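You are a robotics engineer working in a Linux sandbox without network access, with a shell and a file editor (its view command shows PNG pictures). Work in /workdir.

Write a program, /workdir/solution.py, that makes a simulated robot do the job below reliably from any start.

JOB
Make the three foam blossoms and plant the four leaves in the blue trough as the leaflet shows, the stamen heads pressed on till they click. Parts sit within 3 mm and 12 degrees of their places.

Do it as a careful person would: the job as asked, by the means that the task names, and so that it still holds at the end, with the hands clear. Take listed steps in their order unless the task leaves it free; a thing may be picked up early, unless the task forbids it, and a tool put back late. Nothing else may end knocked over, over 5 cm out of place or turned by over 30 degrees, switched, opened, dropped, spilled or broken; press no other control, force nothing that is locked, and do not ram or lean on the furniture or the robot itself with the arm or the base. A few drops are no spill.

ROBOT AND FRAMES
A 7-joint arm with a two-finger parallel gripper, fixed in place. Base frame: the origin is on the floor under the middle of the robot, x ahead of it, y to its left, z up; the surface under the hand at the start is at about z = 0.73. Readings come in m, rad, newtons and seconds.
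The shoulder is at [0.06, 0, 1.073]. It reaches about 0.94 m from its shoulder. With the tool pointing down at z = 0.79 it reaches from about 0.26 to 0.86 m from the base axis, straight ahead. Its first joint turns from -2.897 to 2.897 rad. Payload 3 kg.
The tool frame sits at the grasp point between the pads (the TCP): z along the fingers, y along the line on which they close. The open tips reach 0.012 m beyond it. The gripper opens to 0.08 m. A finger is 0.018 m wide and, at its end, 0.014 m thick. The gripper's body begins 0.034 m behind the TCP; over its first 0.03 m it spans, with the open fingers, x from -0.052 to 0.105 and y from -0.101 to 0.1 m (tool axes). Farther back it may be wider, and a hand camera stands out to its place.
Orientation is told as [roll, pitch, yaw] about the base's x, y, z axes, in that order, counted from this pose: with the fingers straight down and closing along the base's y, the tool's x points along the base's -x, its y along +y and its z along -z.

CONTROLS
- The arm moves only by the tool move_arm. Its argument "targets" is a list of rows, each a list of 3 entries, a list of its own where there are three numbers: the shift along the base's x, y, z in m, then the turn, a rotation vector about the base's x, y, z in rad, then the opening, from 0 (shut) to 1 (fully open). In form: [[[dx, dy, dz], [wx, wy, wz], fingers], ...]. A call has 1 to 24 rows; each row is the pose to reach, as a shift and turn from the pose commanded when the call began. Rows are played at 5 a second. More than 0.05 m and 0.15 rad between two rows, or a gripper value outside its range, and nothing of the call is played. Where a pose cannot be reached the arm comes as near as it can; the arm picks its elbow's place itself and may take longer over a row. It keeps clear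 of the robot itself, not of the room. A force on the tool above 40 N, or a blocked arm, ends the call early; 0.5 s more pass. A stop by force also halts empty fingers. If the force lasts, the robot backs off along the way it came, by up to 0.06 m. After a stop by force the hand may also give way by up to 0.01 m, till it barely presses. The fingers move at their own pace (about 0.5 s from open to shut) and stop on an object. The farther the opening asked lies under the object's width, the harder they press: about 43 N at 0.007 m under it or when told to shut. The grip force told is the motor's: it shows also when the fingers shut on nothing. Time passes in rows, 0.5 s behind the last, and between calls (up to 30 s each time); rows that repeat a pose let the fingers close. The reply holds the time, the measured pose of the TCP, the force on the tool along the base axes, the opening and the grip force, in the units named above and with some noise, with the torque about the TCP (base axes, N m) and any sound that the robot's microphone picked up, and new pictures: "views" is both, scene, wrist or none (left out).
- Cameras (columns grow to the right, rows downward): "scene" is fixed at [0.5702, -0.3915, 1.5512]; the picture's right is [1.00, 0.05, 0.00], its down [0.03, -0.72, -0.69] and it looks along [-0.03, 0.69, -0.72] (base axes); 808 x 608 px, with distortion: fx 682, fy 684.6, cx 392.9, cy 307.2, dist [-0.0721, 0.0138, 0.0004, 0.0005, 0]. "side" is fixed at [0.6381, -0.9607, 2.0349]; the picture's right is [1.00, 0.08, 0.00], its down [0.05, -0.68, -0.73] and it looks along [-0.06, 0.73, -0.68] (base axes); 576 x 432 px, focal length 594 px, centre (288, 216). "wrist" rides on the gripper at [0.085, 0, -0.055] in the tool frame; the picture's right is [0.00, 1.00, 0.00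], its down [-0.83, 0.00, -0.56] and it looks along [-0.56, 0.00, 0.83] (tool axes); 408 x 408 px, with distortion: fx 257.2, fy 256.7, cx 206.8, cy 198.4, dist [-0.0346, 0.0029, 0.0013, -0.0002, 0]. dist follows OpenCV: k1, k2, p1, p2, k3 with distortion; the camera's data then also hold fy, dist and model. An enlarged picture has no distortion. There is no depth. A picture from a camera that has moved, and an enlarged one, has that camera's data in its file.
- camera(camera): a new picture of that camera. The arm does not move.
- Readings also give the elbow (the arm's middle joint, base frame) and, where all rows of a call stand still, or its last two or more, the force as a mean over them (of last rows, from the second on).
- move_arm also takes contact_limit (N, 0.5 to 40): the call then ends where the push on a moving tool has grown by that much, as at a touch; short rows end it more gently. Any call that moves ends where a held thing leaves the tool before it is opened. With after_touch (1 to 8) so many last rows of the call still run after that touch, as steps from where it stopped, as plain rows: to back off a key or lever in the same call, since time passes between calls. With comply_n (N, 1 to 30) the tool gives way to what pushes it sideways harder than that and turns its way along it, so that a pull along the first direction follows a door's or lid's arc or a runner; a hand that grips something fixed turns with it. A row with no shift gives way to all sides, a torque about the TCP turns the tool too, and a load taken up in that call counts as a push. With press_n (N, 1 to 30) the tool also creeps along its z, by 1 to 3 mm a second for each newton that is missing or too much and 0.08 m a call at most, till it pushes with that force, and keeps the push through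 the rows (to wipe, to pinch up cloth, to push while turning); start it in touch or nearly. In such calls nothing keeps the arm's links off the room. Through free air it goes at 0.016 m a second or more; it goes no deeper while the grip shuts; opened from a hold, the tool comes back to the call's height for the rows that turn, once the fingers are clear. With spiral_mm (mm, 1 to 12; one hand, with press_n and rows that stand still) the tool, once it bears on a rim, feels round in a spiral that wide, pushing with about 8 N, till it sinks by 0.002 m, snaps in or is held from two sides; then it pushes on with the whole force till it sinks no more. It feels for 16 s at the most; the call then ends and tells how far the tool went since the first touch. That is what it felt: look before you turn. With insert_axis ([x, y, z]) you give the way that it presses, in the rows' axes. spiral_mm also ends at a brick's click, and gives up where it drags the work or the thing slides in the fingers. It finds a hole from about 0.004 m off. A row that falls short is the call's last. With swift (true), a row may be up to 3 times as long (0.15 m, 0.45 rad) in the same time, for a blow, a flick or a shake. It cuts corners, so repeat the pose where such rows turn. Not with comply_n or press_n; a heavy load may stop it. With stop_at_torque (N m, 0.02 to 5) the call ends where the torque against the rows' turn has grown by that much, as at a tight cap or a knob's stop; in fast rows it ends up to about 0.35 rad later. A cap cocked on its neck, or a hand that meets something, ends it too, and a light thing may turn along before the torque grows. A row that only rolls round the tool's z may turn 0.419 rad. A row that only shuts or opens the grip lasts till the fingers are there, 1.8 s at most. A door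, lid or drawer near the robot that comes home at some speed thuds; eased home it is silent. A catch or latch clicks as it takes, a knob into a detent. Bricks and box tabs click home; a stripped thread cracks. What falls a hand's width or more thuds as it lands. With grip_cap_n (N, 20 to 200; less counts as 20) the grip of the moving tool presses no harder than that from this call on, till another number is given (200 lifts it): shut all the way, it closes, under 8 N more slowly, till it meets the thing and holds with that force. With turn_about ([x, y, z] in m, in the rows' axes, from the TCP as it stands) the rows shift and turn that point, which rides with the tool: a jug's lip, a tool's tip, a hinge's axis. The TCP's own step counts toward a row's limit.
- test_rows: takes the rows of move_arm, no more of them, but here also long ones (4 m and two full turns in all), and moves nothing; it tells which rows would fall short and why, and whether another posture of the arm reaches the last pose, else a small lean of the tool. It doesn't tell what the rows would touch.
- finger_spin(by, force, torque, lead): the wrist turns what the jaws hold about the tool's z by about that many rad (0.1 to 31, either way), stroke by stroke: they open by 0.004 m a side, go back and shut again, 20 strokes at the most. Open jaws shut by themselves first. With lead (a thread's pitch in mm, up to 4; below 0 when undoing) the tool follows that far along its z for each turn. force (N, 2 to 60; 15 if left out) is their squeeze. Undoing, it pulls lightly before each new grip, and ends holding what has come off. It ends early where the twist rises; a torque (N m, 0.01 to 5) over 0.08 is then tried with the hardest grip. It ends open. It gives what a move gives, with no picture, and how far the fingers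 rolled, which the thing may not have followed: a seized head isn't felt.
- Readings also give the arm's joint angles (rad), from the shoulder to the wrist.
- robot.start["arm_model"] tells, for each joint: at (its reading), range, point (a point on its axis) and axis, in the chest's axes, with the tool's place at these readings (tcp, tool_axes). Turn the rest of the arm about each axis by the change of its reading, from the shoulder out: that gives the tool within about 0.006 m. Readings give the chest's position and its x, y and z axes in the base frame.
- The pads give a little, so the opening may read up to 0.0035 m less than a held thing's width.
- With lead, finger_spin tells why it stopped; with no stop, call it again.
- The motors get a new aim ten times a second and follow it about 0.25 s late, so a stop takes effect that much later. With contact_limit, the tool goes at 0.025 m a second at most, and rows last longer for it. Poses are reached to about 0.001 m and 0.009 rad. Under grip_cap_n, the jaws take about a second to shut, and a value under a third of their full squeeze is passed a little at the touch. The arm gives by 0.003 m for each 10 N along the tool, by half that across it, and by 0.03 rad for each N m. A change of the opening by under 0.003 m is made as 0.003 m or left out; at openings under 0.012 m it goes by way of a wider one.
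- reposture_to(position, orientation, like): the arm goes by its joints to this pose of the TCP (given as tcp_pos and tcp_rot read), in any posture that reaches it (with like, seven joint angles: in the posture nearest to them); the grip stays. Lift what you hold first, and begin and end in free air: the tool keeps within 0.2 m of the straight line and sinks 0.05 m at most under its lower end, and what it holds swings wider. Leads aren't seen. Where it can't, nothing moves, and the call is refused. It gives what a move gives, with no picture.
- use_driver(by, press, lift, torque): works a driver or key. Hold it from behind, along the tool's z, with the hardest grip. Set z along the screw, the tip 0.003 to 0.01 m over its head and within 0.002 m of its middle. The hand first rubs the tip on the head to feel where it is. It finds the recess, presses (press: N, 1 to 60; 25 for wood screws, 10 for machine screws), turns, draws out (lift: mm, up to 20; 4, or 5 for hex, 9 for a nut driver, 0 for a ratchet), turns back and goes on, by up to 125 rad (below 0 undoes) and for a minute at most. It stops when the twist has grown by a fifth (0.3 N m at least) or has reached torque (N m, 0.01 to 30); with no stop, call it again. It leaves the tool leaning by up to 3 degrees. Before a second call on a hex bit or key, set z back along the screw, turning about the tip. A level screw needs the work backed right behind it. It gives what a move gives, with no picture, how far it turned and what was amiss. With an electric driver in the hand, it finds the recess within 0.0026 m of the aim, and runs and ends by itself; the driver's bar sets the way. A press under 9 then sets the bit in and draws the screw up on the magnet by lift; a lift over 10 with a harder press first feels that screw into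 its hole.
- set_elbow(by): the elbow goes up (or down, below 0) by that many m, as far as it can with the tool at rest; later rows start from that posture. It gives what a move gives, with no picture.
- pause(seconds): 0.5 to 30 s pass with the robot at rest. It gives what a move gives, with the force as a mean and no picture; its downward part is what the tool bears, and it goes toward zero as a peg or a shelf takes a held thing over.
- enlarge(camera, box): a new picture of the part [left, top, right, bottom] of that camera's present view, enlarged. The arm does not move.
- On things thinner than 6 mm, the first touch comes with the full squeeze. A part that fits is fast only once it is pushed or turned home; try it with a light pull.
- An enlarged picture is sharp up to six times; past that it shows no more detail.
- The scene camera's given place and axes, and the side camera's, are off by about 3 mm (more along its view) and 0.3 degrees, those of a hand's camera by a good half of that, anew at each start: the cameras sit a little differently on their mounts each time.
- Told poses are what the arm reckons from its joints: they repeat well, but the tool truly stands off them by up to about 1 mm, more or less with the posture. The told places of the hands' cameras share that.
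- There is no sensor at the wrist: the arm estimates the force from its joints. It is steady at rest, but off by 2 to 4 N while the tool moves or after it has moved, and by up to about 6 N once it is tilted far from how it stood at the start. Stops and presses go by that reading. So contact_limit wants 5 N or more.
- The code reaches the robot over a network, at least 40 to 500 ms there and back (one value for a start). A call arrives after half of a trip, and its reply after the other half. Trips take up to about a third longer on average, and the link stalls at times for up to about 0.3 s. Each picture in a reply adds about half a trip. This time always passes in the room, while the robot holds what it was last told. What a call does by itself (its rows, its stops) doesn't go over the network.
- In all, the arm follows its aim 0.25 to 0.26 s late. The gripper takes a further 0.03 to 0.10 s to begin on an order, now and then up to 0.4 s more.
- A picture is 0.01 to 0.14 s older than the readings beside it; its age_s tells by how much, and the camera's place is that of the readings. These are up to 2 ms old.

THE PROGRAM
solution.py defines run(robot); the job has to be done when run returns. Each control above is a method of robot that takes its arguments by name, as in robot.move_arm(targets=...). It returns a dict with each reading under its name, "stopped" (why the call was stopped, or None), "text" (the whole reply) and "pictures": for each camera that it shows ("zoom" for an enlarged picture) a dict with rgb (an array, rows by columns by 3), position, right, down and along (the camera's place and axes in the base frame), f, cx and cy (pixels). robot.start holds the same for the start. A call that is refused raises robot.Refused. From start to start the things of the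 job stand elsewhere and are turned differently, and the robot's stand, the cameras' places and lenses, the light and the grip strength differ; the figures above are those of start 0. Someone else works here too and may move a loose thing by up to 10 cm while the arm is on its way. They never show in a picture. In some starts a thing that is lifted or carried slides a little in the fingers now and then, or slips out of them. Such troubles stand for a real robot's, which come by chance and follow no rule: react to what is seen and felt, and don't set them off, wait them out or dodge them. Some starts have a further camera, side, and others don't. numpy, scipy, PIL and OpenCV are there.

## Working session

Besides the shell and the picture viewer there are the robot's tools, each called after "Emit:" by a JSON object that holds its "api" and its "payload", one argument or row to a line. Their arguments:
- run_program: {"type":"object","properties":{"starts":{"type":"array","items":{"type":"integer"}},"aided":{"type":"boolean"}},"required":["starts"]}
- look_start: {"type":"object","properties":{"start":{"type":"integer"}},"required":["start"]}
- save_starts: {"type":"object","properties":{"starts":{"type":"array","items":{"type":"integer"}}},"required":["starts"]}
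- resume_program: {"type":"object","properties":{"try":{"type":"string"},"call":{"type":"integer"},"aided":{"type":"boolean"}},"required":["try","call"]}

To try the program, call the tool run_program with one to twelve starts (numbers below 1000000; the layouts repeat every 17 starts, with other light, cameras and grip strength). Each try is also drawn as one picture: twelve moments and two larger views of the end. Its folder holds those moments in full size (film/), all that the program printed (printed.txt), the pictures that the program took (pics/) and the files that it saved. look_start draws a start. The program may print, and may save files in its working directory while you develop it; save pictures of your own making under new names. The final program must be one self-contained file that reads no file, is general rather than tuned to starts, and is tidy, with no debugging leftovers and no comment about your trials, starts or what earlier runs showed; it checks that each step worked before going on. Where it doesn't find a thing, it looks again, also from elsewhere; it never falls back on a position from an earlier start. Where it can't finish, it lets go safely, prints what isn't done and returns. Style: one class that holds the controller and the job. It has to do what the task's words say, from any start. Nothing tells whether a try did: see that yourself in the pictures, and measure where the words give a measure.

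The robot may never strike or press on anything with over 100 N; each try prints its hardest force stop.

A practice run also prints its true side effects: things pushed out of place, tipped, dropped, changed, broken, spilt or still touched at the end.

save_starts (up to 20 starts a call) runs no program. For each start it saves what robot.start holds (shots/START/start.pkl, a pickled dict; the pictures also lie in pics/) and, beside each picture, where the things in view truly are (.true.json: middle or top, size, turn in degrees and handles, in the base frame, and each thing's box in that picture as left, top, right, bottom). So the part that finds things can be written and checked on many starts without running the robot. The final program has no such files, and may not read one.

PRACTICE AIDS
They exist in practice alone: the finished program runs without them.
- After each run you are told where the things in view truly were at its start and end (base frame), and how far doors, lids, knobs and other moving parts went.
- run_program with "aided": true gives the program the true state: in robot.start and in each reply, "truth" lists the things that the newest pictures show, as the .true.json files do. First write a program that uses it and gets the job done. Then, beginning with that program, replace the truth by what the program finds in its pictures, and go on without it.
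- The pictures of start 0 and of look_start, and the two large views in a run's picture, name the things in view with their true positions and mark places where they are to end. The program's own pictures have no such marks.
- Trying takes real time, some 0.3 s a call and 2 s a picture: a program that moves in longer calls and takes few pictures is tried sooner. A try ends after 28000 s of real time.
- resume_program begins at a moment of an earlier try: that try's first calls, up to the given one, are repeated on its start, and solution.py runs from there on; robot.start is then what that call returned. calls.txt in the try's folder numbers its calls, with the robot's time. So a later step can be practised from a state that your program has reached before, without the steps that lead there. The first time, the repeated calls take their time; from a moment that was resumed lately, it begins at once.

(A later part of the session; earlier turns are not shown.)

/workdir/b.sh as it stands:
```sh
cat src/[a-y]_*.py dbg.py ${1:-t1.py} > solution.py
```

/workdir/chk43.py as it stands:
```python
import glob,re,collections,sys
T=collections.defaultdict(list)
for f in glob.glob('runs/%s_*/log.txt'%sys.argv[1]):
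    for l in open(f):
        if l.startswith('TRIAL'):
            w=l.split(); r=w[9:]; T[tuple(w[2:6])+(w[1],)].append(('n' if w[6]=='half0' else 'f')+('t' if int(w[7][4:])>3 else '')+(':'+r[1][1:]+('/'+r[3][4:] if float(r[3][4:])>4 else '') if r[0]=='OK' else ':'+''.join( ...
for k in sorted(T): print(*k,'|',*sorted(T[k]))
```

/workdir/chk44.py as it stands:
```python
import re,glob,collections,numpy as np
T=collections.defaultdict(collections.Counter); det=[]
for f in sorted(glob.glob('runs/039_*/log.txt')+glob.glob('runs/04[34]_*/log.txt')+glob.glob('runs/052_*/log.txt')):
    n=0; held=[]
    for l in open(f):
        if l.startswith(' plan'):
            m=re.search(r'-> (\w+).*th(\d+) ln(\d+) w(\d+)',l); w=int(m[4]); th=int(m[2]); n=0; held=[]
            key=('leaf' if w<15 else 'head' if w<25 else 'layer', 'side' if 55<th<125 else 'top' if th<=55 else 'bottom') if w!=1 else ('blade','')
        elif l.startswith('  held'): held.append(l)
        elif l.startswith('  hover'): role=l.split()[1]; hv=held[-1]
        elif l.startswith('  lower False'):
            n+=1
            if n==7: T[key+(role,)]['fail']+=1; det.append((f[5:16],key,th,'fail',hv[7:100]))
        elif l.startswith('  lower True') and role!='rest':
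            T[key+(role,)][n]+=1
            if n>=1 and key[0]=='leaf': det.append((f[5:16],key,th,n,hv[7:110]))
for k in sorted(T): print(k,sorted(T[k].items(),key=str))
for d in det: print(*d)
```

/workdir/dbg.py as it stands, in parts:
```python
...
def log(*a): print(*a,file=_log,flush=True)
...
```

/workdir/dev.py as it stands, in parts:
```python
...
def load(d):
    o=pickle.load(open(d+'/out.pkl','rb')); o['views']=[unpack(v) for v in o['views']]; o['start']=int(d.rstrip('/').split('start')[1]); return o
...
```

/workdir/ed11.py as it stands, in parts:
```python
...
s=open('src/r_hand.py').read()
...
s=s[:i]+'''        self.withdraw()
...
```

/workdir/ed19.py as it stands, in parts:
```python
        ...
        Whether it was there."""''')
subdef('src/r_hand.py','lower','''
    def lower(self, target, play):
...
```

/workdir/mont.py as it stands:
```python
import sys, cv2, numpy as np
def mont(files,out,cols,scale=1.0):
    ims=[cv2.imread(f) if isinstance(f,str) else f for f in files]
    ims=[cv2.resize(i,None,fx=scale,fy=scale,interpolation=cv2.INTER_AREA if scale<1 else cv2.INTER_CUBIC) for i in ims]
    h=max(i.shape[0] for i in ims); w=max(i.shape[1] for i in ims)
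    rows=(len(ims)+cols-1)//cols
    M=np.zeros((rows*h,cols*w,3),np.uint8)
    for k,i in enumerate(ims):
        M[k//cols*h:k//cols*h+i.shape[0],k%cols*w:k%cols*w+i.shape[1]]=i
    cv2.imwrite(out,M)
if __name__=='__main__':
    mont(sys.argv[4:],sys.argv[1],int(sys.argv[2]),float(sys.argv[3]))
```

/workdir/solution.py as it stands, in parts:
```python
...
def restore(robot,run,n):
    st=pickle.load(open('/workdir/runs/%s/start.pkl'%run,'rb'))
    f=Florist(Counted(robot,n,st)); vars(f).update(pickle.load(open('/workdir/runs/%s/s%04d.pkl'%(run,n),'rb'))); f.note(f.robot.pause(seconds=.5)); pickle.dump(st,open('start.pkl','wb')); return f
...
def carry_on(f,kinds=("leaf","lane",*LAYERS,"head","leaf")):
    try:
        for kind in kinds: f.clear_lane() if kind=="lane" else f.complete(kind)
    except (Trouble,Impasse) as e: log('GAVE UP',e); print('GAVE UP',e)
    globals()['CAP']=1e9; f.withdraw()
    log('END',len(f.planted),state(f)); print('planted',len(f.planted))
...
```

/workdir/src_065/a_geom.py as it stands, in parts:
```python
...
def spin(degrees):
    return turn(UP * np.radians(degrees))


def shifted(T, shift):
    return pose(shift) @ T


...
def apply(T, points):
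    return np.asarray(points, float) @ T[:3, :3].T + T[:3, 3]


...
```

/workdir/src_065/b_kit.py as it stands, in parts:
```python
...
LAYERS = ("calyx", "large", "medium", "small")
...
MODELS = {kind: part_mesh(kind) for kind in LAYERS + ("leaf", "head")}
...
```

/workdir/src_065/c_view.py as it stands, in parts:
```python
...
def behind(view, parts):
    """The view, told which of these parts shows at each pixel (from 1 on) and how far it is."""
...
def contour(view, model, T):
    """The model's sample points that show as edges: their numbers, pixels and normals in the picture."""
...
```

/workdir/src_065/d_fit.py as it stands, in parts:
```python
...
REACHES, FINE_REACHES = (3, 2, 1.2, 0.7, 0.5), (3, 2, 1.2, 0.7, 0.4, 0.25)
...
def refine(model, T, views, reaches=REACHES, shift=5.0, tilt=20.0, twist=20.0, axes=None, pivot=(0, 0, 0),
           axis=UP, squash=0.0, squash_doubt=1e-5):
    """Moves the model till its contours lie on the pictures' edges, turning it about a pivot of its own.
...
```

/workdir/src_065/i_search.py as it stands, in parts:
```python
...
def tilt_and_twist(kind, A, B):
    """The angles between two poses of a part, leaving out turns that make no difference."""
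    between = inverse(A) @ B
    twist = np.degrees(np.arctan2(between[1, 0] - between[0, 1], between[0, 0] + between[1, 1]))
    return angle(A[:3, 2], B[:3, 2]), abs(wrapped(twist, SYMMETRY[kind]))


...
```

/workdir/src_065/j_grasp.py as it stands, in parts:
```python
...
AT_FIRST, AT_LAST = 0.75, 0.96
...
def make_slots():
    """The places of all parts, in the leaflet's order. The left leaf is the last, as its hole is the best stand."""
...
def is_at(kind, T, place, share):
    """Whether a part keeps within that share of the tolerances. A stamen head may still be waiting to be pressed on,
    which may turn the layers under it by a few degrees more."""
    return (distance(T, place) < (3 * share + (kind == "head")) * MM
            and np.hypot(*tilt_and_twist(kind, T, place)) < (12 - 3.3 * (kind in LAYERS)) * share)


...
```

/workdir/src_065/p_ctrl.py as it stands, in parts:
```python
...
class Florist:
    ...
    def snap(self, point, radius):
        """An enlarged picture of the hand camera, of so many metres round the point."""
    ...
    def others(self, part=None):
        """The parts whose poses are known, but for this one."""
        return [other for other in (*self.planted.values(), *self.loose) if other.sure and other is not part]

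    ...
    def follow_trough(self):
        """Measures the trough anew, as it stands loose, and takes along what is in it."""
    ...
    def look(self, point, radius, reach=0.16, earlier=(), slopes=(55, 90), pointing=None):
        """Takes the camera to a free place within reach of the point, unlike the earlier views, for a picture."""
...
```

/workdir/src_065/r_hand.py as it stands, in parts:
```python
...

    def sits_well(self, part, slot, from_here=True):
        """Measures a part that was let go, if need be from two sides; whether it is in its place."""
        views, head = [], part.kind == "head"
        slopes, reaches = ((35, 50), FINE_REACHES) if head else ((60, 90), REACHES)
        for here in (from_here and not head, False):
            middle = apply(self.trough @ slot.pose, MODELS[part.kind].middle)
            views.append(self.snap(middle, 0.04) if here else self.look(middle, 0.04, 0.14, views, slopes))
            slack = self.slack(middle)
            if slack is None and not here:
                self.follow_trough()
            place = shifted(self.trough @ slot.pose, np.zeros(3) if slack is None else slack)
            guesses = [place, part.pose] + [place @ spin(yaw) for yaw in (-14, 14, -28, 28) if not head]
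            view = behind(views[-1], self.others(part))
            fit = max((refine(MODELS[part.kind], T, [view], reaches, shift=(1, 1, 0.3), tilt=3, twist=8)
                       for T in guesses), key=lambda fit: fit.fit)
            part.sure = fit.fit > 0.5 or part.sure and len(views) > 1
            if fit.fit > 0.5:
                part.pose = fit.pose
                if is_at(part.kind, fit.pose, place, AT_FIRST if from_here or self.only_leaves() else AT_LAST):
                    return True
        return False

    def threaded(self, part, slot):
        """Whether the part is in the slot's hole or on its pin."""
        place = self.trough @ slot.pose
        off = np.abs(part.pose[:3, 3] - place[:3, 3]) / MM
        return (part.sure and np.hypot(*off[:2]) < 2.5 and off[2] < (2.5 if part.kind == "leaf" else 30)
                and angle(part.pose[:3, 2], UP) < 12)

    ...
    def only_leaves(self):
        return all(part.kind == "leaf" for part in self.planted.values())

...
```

View /tmp/m.png

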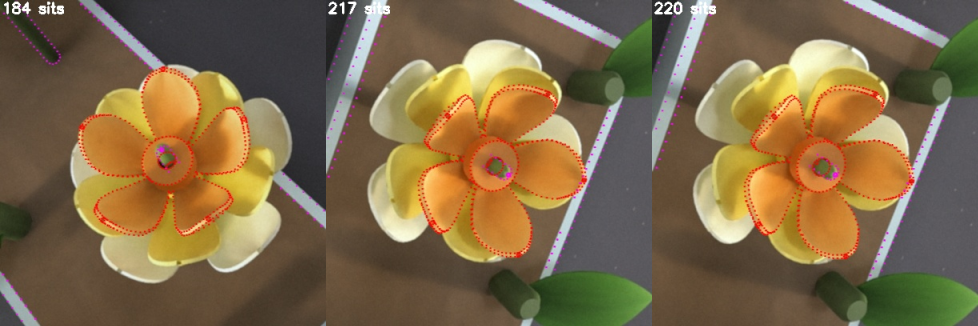

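```bash
cd /workdir && grep -ln "depth0" *.py | head; grep -n "depth0" base.py chk44.py chk43.py off5.py 2>/dev/null | cut -c1-260; cat src/d_fit.py | sed -n 1,175p; grep -n "def tilt_and_twist" -A8 src/*.py; grep -n "^LAYER_HEADINGS\|^SEATS\|^LAYERS" src/*.py
```

```text
dbg.py
dev.py
solution.py


# ---------------------------------------------------------------- fitting models to pictures

REACHES, FINE_REACHES = (3, 2, 1.2, 0.7, 0.5), (3, 2, 1.2, 0.7, 0.4, 0.25)


def squashed(T, axis, share):
    """T with the thing squeezed by that share along the axis, about its own origin."""
    return pose(T[:3, 3], (np.eye(3) - share * np.outer(axis, axis)) @ T[:3, :3])


def edge_equations(view, model, T, reach):
    """For each edge point seen: the point, its pixel's gradient, the miss in pixels and a weight."""
    index, uv, normals = contour(view, model, T)
    points = apply(T, model.points[index])
    if not len(index):
        return points, points, np.zeros(0), np.zeros(0), 1.0
    local = apply(inverse(view.eye), points)
    scaled = normals * view.focal / local[:, 2:]
    gradient = np.column_stack([scaled, -np.sum(scaled * local[:, :2], 1) / local[:, 2]]) @ view.eye[:3, :3].T
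    reach = max(2.0, reach * view.focal[0] / np.median(local[:, 2]))
    miss, strength = nearest_edges(view, uv, normals, reach)
    return points, gradient, miss, np.clip((strength - 1) / 8, 0, 1), reach


def robust_step(jacobian, miss, weight, scale, stiffness, offset):
    """Least squares that discounts stray edges, with a pull of offset + step towards nil."""
    step = np.zeros(jacobian.shape[1])
    for widen in (4, 2, 1.4, 1, 1, 1):
        trust = jacobian.T * (weight / (1 + ((miss - jacobian @ step) / (scale * widen)) ** 2))
        step = np.linalg.solve(trust @ jacobian + np.diag(stiffness), trust @ miss - stiffness * offset)
    return step


def refine(model, T, views, reaches=REACHES, shift=5.0, tilt=20.0, twist=20.0, axes=None, pivot=(0, 0, 0),
           axis=UP, squash=0.0, squash_doubt=1e-5):
    """Moves the model till its contours lie on the pictures' edges, turning it about a pivot of its own.
    Doubts and reaches are in mm and degrees. The shift's doubt may differ along the given axes, or else
    across and along the line of sight."""
    doubt, offset = np.r_[np.ones(3) * shift * MM, np.radians([tilt, tilt, twist]), squash_doubt], np.zeros(7)
    if axes is None:
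        axes = frame(apply(T, model.middle) - views[0].eye[:3, 3], views[0].eye[:3, 0])
    for reach in reaches:
        rows = []
        for view in views:
            points, gradient, miss, weight, span = edge_equations(view, model, squashed(T, axis, squash), reach * MM)
            jacobian = np.column_stack([gradient @ axes, np.cross(points - apply(T, pivot), gradient),
                                        -(gradient @ axis) * ((points - T[:3, 3]) @ axis)])
            rows.append((jacobian, miss, weight * 0.2, np.full(len(miss), max(0.5, span / 5))))
        step = robust_step(*map(np.concatenate, zip(*rows)), doubt ** -2.0, offset)
        offset += step
        T, squash = nudged(T, np.r_[axes @ step[:3], step[3:6]], pivot), squash + step[6]
    return Record(pose=T, squash=squash,
                  fit=edge_fit(model, squashed(T, axis, squash), views, min(0.7, 1.4 * reaches[-1])))


def edge_fit(model, T, views, reach=0.7):
    """The share of the model's contour that lies on an edge."""
    hits = []
    for view in views:
        _, _, miss, weight, span = edge_equations(view, model, T, reach * MM)
        hits.append((np.abs(miss) < 0.65 * span) * np.minimum(1, 3 * weight))
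    hits = np.concatenate(hits)
    return float(hits.sum() / max(len(hits), 30))
src/i_search.py:89:def tilt_and_twist(kind, A, B):
src/i_search.py-90-    """The angles between two poses of a part, leaving out turns that make no difference."""
src/i_search.py-91-    between = inverse(A) @ B
src/i_search.py-92-    twist = np.degrees(np.arctan2(between[1, 0] - between[0, 1], between[0, 0] + between[1, 1]))
src/i_search.py-93-    return angle(A[:3, 2], B[:3, 2]), abs(wrapped(twist, SYMMETRY[kind]))
src/i_search.py-94-
src/i_search.py-95-
src/i_search.py-96-def likely_poses(kind, poses, shadows):
src/i_search.py-97-    """The few different poses, reached from the given ones, that match the shadows best."""
src/b_kit.py:10:LAYERS = ("calyx", "large", "medium", "small")
src/b_kit.py:13:LAYER_HEADINGS = dict(calyx=0, large=0, medium=36, small=0)
src/j_grasp.py:275:SEATS = dict(calyx=0, large=11.9, medium=18.5, small=25.3, head=32.5)
```

```bash
cd /workdir && sed -n 1,66p src/c_view.py; grep -n "def pixels" -A6 src/*.py | head -20; cat chk44.py | head -30 | cut -c1-240
```

```text
# ---------------------------------------------------------------- pictures

def make_view(picture):
    """A picture as a pinhole view, with its colours in Lab."""
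    rgb = np.ascontiguousarray(picture["rgb"])
    focal = np.array([picture["f"], picture.get("fy", picture["f"])], float)
    centre = np.array([picture["cx"], picture["cy"]], float) - 0.5
    if "dist" in picture:
        matrix = np.array([[focal[0], 0, centre[0]], [0, focal[1], centre[1]], [0, 0, 1]])
        maps = cv2.initUndistortRectifyMap(matrix, np.array(picture["dist"], float), None, matrix,
                                           rgb.shape[1::-1], cv2.CV_32FC1)
        rgb = cv2.remap(rgb, *maps, cv2.INTER_CUBIC, borderMode=cv2.BORDER_REPLICATE)
    axes = Rotation.from_matrix(np.column_stack([picture[k] for k in ("right", "down", "along")])).as_matrix()
    told = pose(picture["position"], axes)
    lab = cv2.cvtColor(cv2.GaussianBlur(rgb.astype(np.float32) / 255, (0, 0), 0.7), cv2.COLOR_RGB2Lab)
    return Record(rgb=rgb, lab=lab, focal=focal, centre=centre, told=told, eye=told, size=np.array(rgb.shape[1::-1]),
                  screens=[], depth=np.full(rgb.shape[:2], 9, np.float32), cast=0)


def pixels(view, points, eye=None):
    eye = view.eye if eye is None else eye
    local = (np.asarray(points, float) - eye[:3, 3]) @ eye[:3, :3]
    return local[..., :2] / np.maximum(local[..., 2:], 1e-3) * view.focal + view.centre


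def rays(view, uv):
    flat = (np.asarray(uv, float) - view.centre) / view.focal
    return unit(np.concatenate([flat, np.ones_like(flat[..., :1])], -1) @ view.eye[:3, :3].T)


def at_height(view, uv, z):
    ray = rays(view, uv)
    return view.eye[:3, 3] + ray * (z - view.eye[2, 3]) / np.minimum(ray[..., 2:], -1e-3)


def sample(image, uv):
    flat = np.asarray(uv, np.float32).reshape(-1, 2)
    padded = np.resize(flat, (len(flat) // 512 + 1, 512, 2))
    values = cv2.remap(image, padded, None, cv2.INTER_LINEAR, borderMode=cv2.BORDER_REPLICATE)
    return values.reshape(-1, *image.shape[2:])[:len(flat)].reshape(*np.shape(uv)[:-1], *image.shape[2:])


def in_picture(view, uv, margin=2):
    return np.all((uv >= margin) & (uv <= view.size - 1 - margin), -1)


def in_sight(view, points):
    """Whether each point lies in the picture, with no known part and no screen (a pose and boxes) before it."""
    uv = pixels(view, points)
    seen = in_picture(view, uv) & (sample(view.depth, uv) > np.linalg.norm(points - view.eye[:3, 3], axis=-1))
    for T, solids in view.screens:
        seen &= ~screened(apply(inverse(T), view.eye[:3, 3]), apply(inverse(T), points), solids)
    return seen


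def silhouette(view, model, T):
    mask = np.zeros(view.rgb.shape[:2], np.uint8)
    uv = np.clip(pixels(view, apply(T, model.vertices)), -2000, 3000)
    for triangle in np.round(uv[model.faces] * 8).astype(np.int32):
        cv2.fillConvexPoly(mask, triangle, 1, shift=3)
    return mask


def behind(view, parts):
src/c_view.py:22:def pixels(view, points, eye=None):
src/c_view.py-23-    eye = view.eye if eye is None else eye
src/c_view.py-24-    local = (np.asarray(points, float) - eye[:3, 3]) @ eye[:3, :3]
src/c_view.py-25-    return local[..., :2] / np.maximum(local[..., 2:], 1e-3) * view.focal + view.centre
src/c_view.py-26-
src/c_view.py-27-
src/c_view.py-28-def rays(view, uv):
import re,glob,collections,numpy as np
T=collections.defaultdict(collections.Counter); det=[]
for f in sorted(glob.glob('runs/039_*/log.txt')+glob.glob('runs/04[34]_*/log.txt')+glob.glob('runs/052_*/log.txt')):
    n=0; held=[]
    for l in open(f):
        if l.startswith(' plan'):
            m=re.search(r'-> (\w+).*th(\d+) ln(\d+) w(\d+)',l); w=int(m[4]); th=int(m[2]); n=0; held=[]
            key=('leaf' if w<15 else 'head' if w<25 else 'layer', 'side' if 55<th<125 else 'top' if th<=55 else 'bottom') if w!=1 else ('blade','')
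        elif l.startswith('  held'): held.append(l)
        elif l.startswith('  hover'): role=l.split()[1]; hv=held[-1]
        elif l.startswith('  lower False'):
            n+=1
            if n==7: T[key+(role,)]['fail']+=1; det.append((f[5:16],key,th,'fail',hv[7:100]))
        elif l.startswith('  lower True') and role!='rest':
            T[key+(role,)][n]+=1
            if n>=1 and key[0]=='leaf': det.append((f[5:16],key,th,n,hv[7:110]))
for k in sorted(T): print(k,sorted(T[k].items(),key=str))
for d in det: print(*d)
```

```bash
cd /workdir && cat dev.py | cut -c1-260 | head -20; cat > chk45.py <<'E'
import glob,re,pickle,sys
exec(''.join(open(f).read() for f in sorted(glob.glob('src/[a-j]_*.py'))))
def unpack(d):
    d=dict(d); rgb=cv2.imdecode(d['rgb'],1); d['rgb']=rgb; d['depth']=cv2.imdecode(d.pop('depth0'),-1).astype(np.float32)/1e4
    d['lab']=cv2.cvtColor(cv2.GaussianBlur(rgb.astype(np.float32)/255,(0,0),0.7),cv2.COLOR_RGB2Lab); return Record(**d)
slots={s.name:s for s in make_slots()}
for run in sys.argv[1:]:
    slot=None; last={}; out=[]
    for l in open('runs/%s/log.txt'%run):
        m=re.match(r'(?:== | review )(.*?) (?:cpu|#)',l)
        if m: slot=slots.get(m[1]); rev=l.startswith(' review')
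        if ('SITS' in l or 'sits badly' in l) and slot and slot.kind in LAYERS:
            d,Ts=pickle.load(open('runs/%s/%s.pkl'%(run,l.split()[-1]),'rb')); last[slot.name]=Ts[0]
            if slot.below and slot.below.name in last:
                v=unpack(d); b=slot.below; T0=last[b.name]
                v=behind(v,[Record(kind=slot.kind,pose=Ts[0])]+([Record(kind=b.below.kind,pose=last[b.below.name])] if b.below else []))
                F=[refine(MODELS[b.kind],T0@spin(y),[v],shift=(1,1,.3),tilt=3,twist=8) for y in (0,-14,14,-28,28)]
                f=max(F,key=lambda f:f.fit)
                out.append('%s%s%s %.2f/%.0f/%d'%(b.kind[0],b.name[-1],'r'*rev,f.fit,tilt_and_twist(b.kind,f.pose,T0)[1],len(contour(v,MODELS[b.kind],f.pose)[0])))
    print(run[4:],' '.join(out),flush=True)
E
export OMP_NUM_THREADS=1 OPENBLAS_NUM_THREADS=1; (timeout 100 python3 chk45.py 065_start129 065_start130 065_start131 065_start132 > /tmp/a.txt 2>&1 & timeout 100 python3 chk45.py 065_start133 065_start134 065_start135 065_start136 > /tmp/b.txt 2>&1; wait); cat /tmp/a.txt /tmp/b.txt
```

```text
import glob,pickle,sys,time,json
import os
open('/tmp/all.py','w').write(_src:=''.join(open(_f).read() for _f in sorted(glob.glob('/workdir/src/[a-y]_*.py')))); exec(compile(_src,'/tmp/all.py','exec'))
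np.set_printoptions(precision=4,suppress=True,linewidth=170)
from mont import mont
def vfile(path):
    path=path.replace('.png',''); d=json.load(open(path+'.json')); d['rgb']=cv2.imread(path+'.png')[...,::-1]; return make_view(d)
def draw(view,items,scale=1,col=None):
    im=cv2.resize(view.rgb[...,::-1].copy(),None,fx=scale,fy=scale,interpolation=cv2.INTER_CUBIC)
    for k,(m,T) in enumerate(items):
        i,uv,n=contour(view,m,T)
        for u in uv:
            cv2.circle(im,tuple(np.round(((u+.5)*scale-.5)*8).astype(int).tolist()),5,col or [(0,0,255),(255,0,255),(255,128,0)][k%3],-1,cv2.LINE_AA,3)
    return im
def shapefit(build,p0,groups,mount=None,fitmount=False,reaches=(12,8,5,4,3,3),fixed=(),posedof=None,viewshift=0,verbose=True,minstr=2.0,prior=1.0):
    """groups: list of dict(T,views[,run]); build(p)->(pieces,spacing). mount: dict run->6vec"""
    names=[k for k in p0 if k not in fixed]; p=dict(p0); mount={k:np.array(v,float) for k,v in (mount or {0:np.zeros(6)}).items()}; mk=list(mount)
    posedof=posedof or [0,1,2,3,4,5]; nd=len(posedof)
    keys=sorted({getattr(v,'key',0) for g in groups for v in g['views']}); vs={k:np.zeros(3) for k in keys}
    def eye(v,m,s): return shifted(v.told@nudged(np.eye(4),m[getattr(v,'run',mk[0])]*1e-3),s[getattr(v,'key',0)]*1e-3)
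start129 c1 0.00/28/7 c2 0.00/0/1 c3 0.13/0/4 c1r 0.00/0/0 c2r 0.02/28/3 c3r 0.01/14/1 l1 0.85/1/269 l2 0.86/0/268 l3 0.85/0/268 l1r 0.77/0/238 l2r 0.78/0/241 l3r 0.79/0/243 m1 0.90/0/283 m2 0.89/0/247 m3 0.89/0/265 m3 0.93/0/267 m3 0.93/19/270 m1r 0.92/0/264 m2r 0.92/0/275 m3r 0.93/19/274
start130 c1 0.00/28/5 c1 0.03/28/5 c2 0.04/27/11 c3 0.05/29/10 c1r 0.01/28/4 c2r 0.01/28/4 c3r 0.01/28/5 l1 0.81/0/261 l2 0.82/1/251 l3 0.86/0/263 l1r 0.77/0/238 l2r 0.81/0/237 l3r 0.78/1/236 m1 0.88/0/276 m2 0.89/0/281 m3 0.96/0/273 m1r 0.92/0/260 m2r 0.93/0/254 m3r 0.93/0/257
start131 c1 0.01/28/9 c2 0.01/28/7 c3 0.00/28/2 c1r 0.02/0/2 c2r 0.00/28/6 c3r 0.00/28/6 l1 0.76/0/264 l2 0.84/1/268 l3 0.80/0/261 l1r 0.83/0/240 l2r 0.83/0/241 l3r 0.83/0/238 m1 0.90/0/266 m2 0.93/0/257 m3 0.91/0/271 m1r 0.90/0/263 m2r 0.90/0/259 m3r 0.88/0/264
start132 c1 0.00/0/0 c2 0.13/28/4 c3 0.00/0/0 c1r 0.00/0/0 c2r 0.00/0/0 c3r 0.00/0/0 l1 0.82/0/266 l2 0.77/0/249 l3 0.81/0/266 l1r 0.82/0/242 l2r 0.79/0/246 l3r 0.80/0/241 m1 0.88/0/264 m2 0.88/0/260 m3 0.91/0/279 m1r 0.91/0/279 m2r 0.90/0/273 m3r 0.89/0/270
start133 c1 0.00/0/0 c2 0.00/0/0 c3 0.00/0/0 c1r 0.00/0/1 c2r 0.00/0/0 c3r 0.00/0/0 l1 0.85/1/266 l2 0.86/0/262 l3 0.81/0/262 l1r 0.78/0/240 l2r 0.79/0/239 l3r 0.77/0/240 m1 0.91/0/280 m2 0.91/0/265 m3 0.90/0/265 m1r 0.92/0/261 m2r 0.92/0/258 m3r 0.92/0/261
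start134 c1 0.00/0/0 c2 0.00/0/0 c3 0.00/0/0 c1r 0.00/0/0 c2r 0.00/0/1 c3r 0.00/28/2 l1 0.78/0/264 l2 0.80/0/261 l3 0.86/0/262 l1r 0.75/0/239 l2r 0.76/0/235 l3r 0.77/0/239 m1 0.90/0/280 m2 0.92/0/227 m3 0.90/1/319 m1r 0.91/0/266 m2r 0.91/0/270 m3r 0.89/0/271
start135 c1 0.03/0/1 c2 0.00/0/0 c3 0.34/13/15 c1r 0.00/0/0 c2r 0.00/0/0 c3r 0.01/0/3 l1 0.79/0/267 l2 0.73/0/282 l3 0.84/1/286 l1r 0.78/0/238 l2r 0.81/0/236 l3r 0.80/0/238 m1 0.89/0/272 m2 0.89/0/271 m3 0.93/0/284 m1r 0.94/0/270 m2r 0.91/0/273 m3r 0.92/0/266
start136 c1 0.30/30/16 c2 0.00/0/0 c3 0.31/14/12 c1r 0.00/0/0 c2r 0.00/0/0 c3r 0.00/0/0 l1 0.88/1/264 l2 0.88/0/262 l3 0.82/1/263 l1r 0.79/0/240 l2r 0.77/0/239 l3r 0.83/0/241 l1r 0.77/0/241 l1r 0.81/0/245 m1 0.94/0/263 l2r 0.80/0/247 m2 0.91/0/256 l3r 0.77/0/230 m3 0.91/3/259 m1r 0.95/0/263 m2r 0.93/0/267 m3r 0.93/3/263
```

```bash
cd /workdir && cat sub.py | head -20 && python3 - <<'E'
import re
p='src/r_hand.py'; s=open(p).read()
a=s.index('    def sits_well('); b=s.index('    def threaded(')
s=s[:a]+'''    def fit_near(self, part, place, view):
        """The best fit to the view of a part that ought to be at the place."""
        head, view = part.kind == "head", behind(view, self.others(part))
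        guesses = [place, part.pose] + [place @ spin(yaw) for yaw in (-14, 14, -28, 28) if not head]
        return max((refine(MODELS[part.kind], T, [view], FINE_REACHES if head else REACHES, shift=(1, 1, 0.3),
                           tilt=3, twist=8) for T in guesses), key=lambda fit: fit.fit)

    def turned(self, slot, view):
        """Whether the covered petal layer in the slot, or one under it, is seen to be turned out of its place."""
        if not slot or slot.kind == "calyx":
            return False
        place = self.trough @ slot.pose
        fit = self.fit_near(self.planted[slot.name], place, view)
        return fit.fit > 0.6 and tilt_and_twist(slot.kind, fit.pose, place)[1] > 10 or self.turned(slot.below, view)

    def sits_well(self, part, slot, from_here=True):
        """Measures a part that was let go, if need be from two sides; whether it and those under it are in place."""
        views, head = [], part.kind == "head"
        share = AT_FIRST if from_here or self.only_leaves() else AT_LAST
        for here in (from_here and not head, False):
            middle = apply(self.trough @ slot.pose, MODELS[part.kind].middle)
            views.append(self.snap(middle, 0.04) if here
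                         else self.look(middle, 0.04, 0.14, views, (35, 50) if head else (60, 90)))
            slack = self.slack(middle)
            if slack is None and not here:
                self.follow_trough()
            place = shifted(self.trough @ slot.pose, np.zeros(3) if slack is None else slack)
            fit = self.fit_near(part, place, views[-1])
            part.sure = fit.fit > 0.5 or part.sure and len(views) > 1
            if fit.fit > 0.5:
                part.pose = fit.pose
                if is_at(part.kind, fit.pose, place, share) and not self.turned(slot.below, views[-1]):
                    return True
        return False

'''+s[b:]
open(p,'w').write(s)
E
awk 'length>120' src/*.py
cat > chk46.py <<'E'
import glob,re,pickle,sys,time
exec(''.join(open(f).read() for f in sorted(glob.glob('src/[a-j]_*.py'))))
def unpack(d):
    d=dict(d); rgb=cv2.imdecode(d['rgb'],1); d['rgb']=rgb; d['depth']=cv2.imdecode(d.pop('depth0'),-1).astype(np.float32)/1e4
    d['lab']=cv2.cvtColor(cv2.GaussianBlur(rgb.astype(np.float32)/255,(0,0),0.7),cv2.COLOR_RGB2Lab); return Record(**d)
slots={s.name:s for s in make_slots()}
for run in sys.argv[1:]:
    slot=None; last={}; out={}; t=time.time(); n=0
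    for l in open('runs/%s/log.txt'%run):
        m=re.match(r'(?:== | review )(.*?) (?:cpu|#)',l)
        if m: slot=slots.get(m[1]); rev=l.startswith(' review')
        if 'SITS' in l and slot and slot.kind!='leaf':
            d,Ts=pickle.load(open('runs/%s/%s.pkl'%(run,l.split()[-1]),'rb')); last[slot.name]=Ts[0]
            b=slot.below
            while b and b.kind!='calyx' and b.name in last:
                v=unpack(d); T0=last[b.name]
                v=behind(v,[Record(kind=slots[k].kind,pose=T) for k,T in last.items() if k!=b.name])
                F=[refine(MODELS[b.kind],T0@spin(y),[v],shift=(1,1,.3),tilt=3,twist=8) for y in (0,-14,14,-28,28)]
                f=max(F,key=lambda f:f.fit); n+=1
                out.setdefault(slot.kind[0]+'>'+b.kind[0],[]).append((f.fit,tilt_and_twist(b.kind,f.pose,T0)[1]))
                b=b.below
    print(run[4:],' '.join('%s %.2f/%.0f'%(k,np.min(v,0)[0],np.max(v,0)[1]) for k,v in out.items()),'%.2fs'%((time.time()-t)/n),flush=True)
E
export OMP_NUM_THREADS=1 OPENBLAS_NUM_THREADS=1; (timeout 100 python3 chk46.py $(cd runs; ls -d 065_* 061_*) > /tmp/a.txt 2>&1 & timeout 100 python3 chk46.py $(cd runs; ls -d 062_* 055_*) > /tmp/b.txt 2>&1; wait); cat /tmp/a.txt /tmp/b.txt; ls runs/065_start129/s13*.pkl
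```

```text
def sub(path, old, new):
    s=open(path).read(); assert s.count(old)==1,(path,old[:50],s.count(old)); open(path,'w').write(s.replace(old,new))
def subdef(path, name, new):
    import re
    s=open(path).read(); m=re.search(r'^( *)def %s\(.*?(?=^\n+\1(?:def |# ---)|^\n\n\S|\Z)'%name,s,re.S|re.M); assert m,name
    open(path,'w').write(s[:m.start()]+new.lstrip('\n')+s[m.end():])
start105 m>l 0.75/1 s>m 0.88/1 s>l 0.73/1 h>s 0.86/0 h>m 0.90/0 h>l 0.79/0 0.24s
start106 m>l 0.76/1 s>m 0.89/0 s>l 0.80/0 h>s 0.89/4 h>m 0.91/1 h>l 0.82/0 0.23s
start107 m>l 0.78/1 s>m 0.88/1 s>l 0.83/1 h>s 0.89/0 h>m 0.94/1 h>l 0.85/1 0.22s
start108 m>l 0.78/1 s>m 0.89/0 s>l 0.76/1 h>s 0.82/1 h>m 0.89/0 h>l 0.81/0 0.21s
start109 m>l 0.74/1 s>m 0.90/1 s>l 0.74/1 h>s 0.88/0 h>m 0.90/0 h>l 0.84/1 0.22s
start110 m>l 0.77/1 s>m 0.89/0 s>l 0.80/1 h>s 0.92/0 h>m 0.89/0 h>l 0.80/1 0.24s
start111 m>l 0.76/0 s>m 0.86/1 s>l 0.76/1 h>s 0.87/1 h>m 0.93/1 h>l 0.83/0 0.21s
start112 m>l 0.77/1 s>m 0.91/1 s>l 0.76/0 h>s 0.92/0 h>m 0.90/0 h>l 0.79/0 0.23s
start113 m>l 0.78/1 s>m 0.86/0 s>l 0.73/1 h>s 0.85/0 h>m 0.87/0 h>l 0.68/0 0.22s
start114 m>l 0.76/0 s>m 0.89/0 s>l 0.76/1 h>s 0.91/0 h>m 0.87/1 h>l 0.80/1 0.25s
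start115 m>l 0.77/0 s>m 0.89/1 s>l 0.75/1 h>s 0.91/1 h>m 0.92/0 h>l 0.82/0 0.24s
start116 m>l 0.75/1 s>m 0.88/0 s>l 0.72/1 h>s 0.87/1 h>m 0.90/1 h>l 0.81/0 0.23s
start129 m>l 0.77/1 s>m 0.89/19 s>l 0.74/1 h>s 0.82/1 h>m 0.79/18 h>l 0.83/1 0.21s
start130 m>l 0.77/1 s>m 0.88/0 s>l 0.77/0 h>s 0.88/0 h>m 0.91/0 h>l 0.80/0 0.21s
start131 m>l 0.76/1 s>m 0.88/0 s>l 0.74/0 h>s 0.87/1 h>m 0.91/0 h>l 0.72/1 0.20s
start132 m>l 0.77/0 s>m 0.88/0 s>l 0.73/0 h>s 0.86/0 h>m 0.89/0 h>l 0.80/0 0.20s
start100 m>l 0.78/1 s>m 0.90/0 s>l 0.74/1 h>s 0.87/3 h>m 0.92/0 h>l 0.79/0 0.23s
start101 m>l 0.79/0 s>m 0.89/0 s>l 0.78/0 h>s 0.89/0 h>m 0.93/0 h>l 0.74/0 0.22s
Traceback (most recent call last):
  File "/workdir/chk46.py", line 22, in <module>
    print(run[4:],' '.join('%s %.2f/%.0f'%(k,np.min(v,0)[0],np.max(v,0)[1]) for k,v in out.items()),'%.2fs'%((time.time()-t)/n),flush=True)
                                                                                                             ~~~~~~~~~~~~~~~^~
ZeroDivisionError: float division by zero
runs/065_start129/s1359.pkl
```

```bash
cd /workdir && cat > t7.py <<'E'
def run(robot):
    f=restore(robot,'065_start129',1359); carry_on(f,("small","head"))
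E
sh b.sh t7.py; python3 -m py_compile solution.py && echo ok
```

```text
ok
```

Emit:
{"api": "resume_program", "payload": {
  "try": "065_start129",
  "call": 1359
}}

```text
start 129: the program ran to its end; ended at 2666 s after 559 calls; force stops 0; side effects: none; picture: runs/066_start129/film.png
truly, at the start (base frame, m): calyx middle [0.398, 0.467, 0.742], turned 59.0 degrees; large petal layer middle [0.239, 0.639, 0.742], turned 174.0 degrees; medium petal layer middle [0.332, 0.505, 0.743], turned -60.0 degrees; small petal layer middle [0.439, 0.423, 0.744], turned -27.0 degrees; calyx middle [0.58, 0.6, 0.742], turned -135.0 degrees; large petal layer middle [0.281, 0.723, 0.738], turned -147.0 degrees; medium petal layer middle [0.392, 0.619, 0.743], turned -11.0 degrees; small petal layer middle [0.512, 0.394, 0.744], turned 69.0 degrees; calyx middle [0.489, 0.614, 0.742], turned -116.0 degrees; large petal layer middle [0.325, 0.803, 0.736], turned 113.0 degrees; medium petal layer middle [0.459, 0.687, 0.743], turned 14.0 degrees; small petal layer middle [0.577, 0.349, 0.744], turned -8.0 degrees; leaf pick middle [0.635, 0.174, 0.736], turned -166.0 degrees; leaf pick middle [0.735, 0.014, 0.745], turned -55.0 degrees; leaf pick middle [0.836, 0.347, 0.751], turned -131.0 degrees; leaf pick middle [0.857, 0.309, 0.751], turned -133.0 degrees
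truly, at the end (base frame, m): calyx middle [0.695, 0.388, 0.812], turned 24.0 degrees; large petal layer middle [0.56, 0.522, 0.824], turned 172.0 degrees; medium petal layer middle [0.694, 0.386, 0.832], turned -80.0 degrees; small petal layer middle [0.562, 0.522, 0.84], turned -46.0 degrees; calyx middle [0.56, 0.523, 0.812], turned 168.0 degrees; large petal layer middle [0.625, 0.455, 0.842], turned 169.0 degrees; medium petal layer middle [0.628, 0.454, 0.85], turned -9.0 degrees; small petal layer middle [0.694, 0.388, 0.84], turned 98.0 degrees; calyx middle [0.626, 0.453, 0.83], turned -117.0 degrees; large petal layer middle [0.693, 0.388, 0.824], turned 100.0 degrees; medium petal layer middle [0.562, 0.523, 0.832], turned -9.0 degrees; small petal layer middle [0.628, 0.455, 0.858], turned 24.0 degrees; leaf pick middle [0.681, 0.304, 0.779], turned -82.0 degrees; leaf pick middle [0.608, 0.364, 0.779], turned -121.0 degrees; leaf pick middle [0.536, 0.438, 0.779], turned -151.0 degrees; leaf pick middle [0.477, 0.512, 0.779], turned 172.0 degrees
planted 19
```

```bash
cd /workdir && sh ev.sh 066_start129 | cut -c1-900; cp -r src src_066; cat src/[a-z]_*.py > solution.py; python3 -m py_compile solution.py && wc -l solution.py; python3 -m pyflakes solution.py 2>/dev/null | head; grep -n "open(\|pickle\|print(\|imwrite\|truth" solution.py; grep -c "^class " solution.py; grep -n "^class " solution.py
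```

```text
066_start129  sm3#1360:V(bad 0.3 a0.3/5)Rr,(rev bad 1.2 a0.2/33) me3#1494:(bad 1.4 a0.5/33)R[is not in the fi],(bad 1.8 a0.0/10)Rr,T.,Hh= sm3#1628:Hh=2.2/1/0... he1#1677:R^r,H^h=!P he2#1769:Hh=2.6/2/0!P he3#1826:Rr,Hh=!P END 19 #1918 t
2347 solution.py
2279:                return print(f"No click was heard from the {slot.name}.")
2340:            print(f"Stopped: {trouble}.")
2343:        print("Not done: " + ", ".join(undone) if undone else "All parts are in place.")
3
1387:class Trouble(Exception):
1391:class Impasse(Exception):
1395:class Florist:
```

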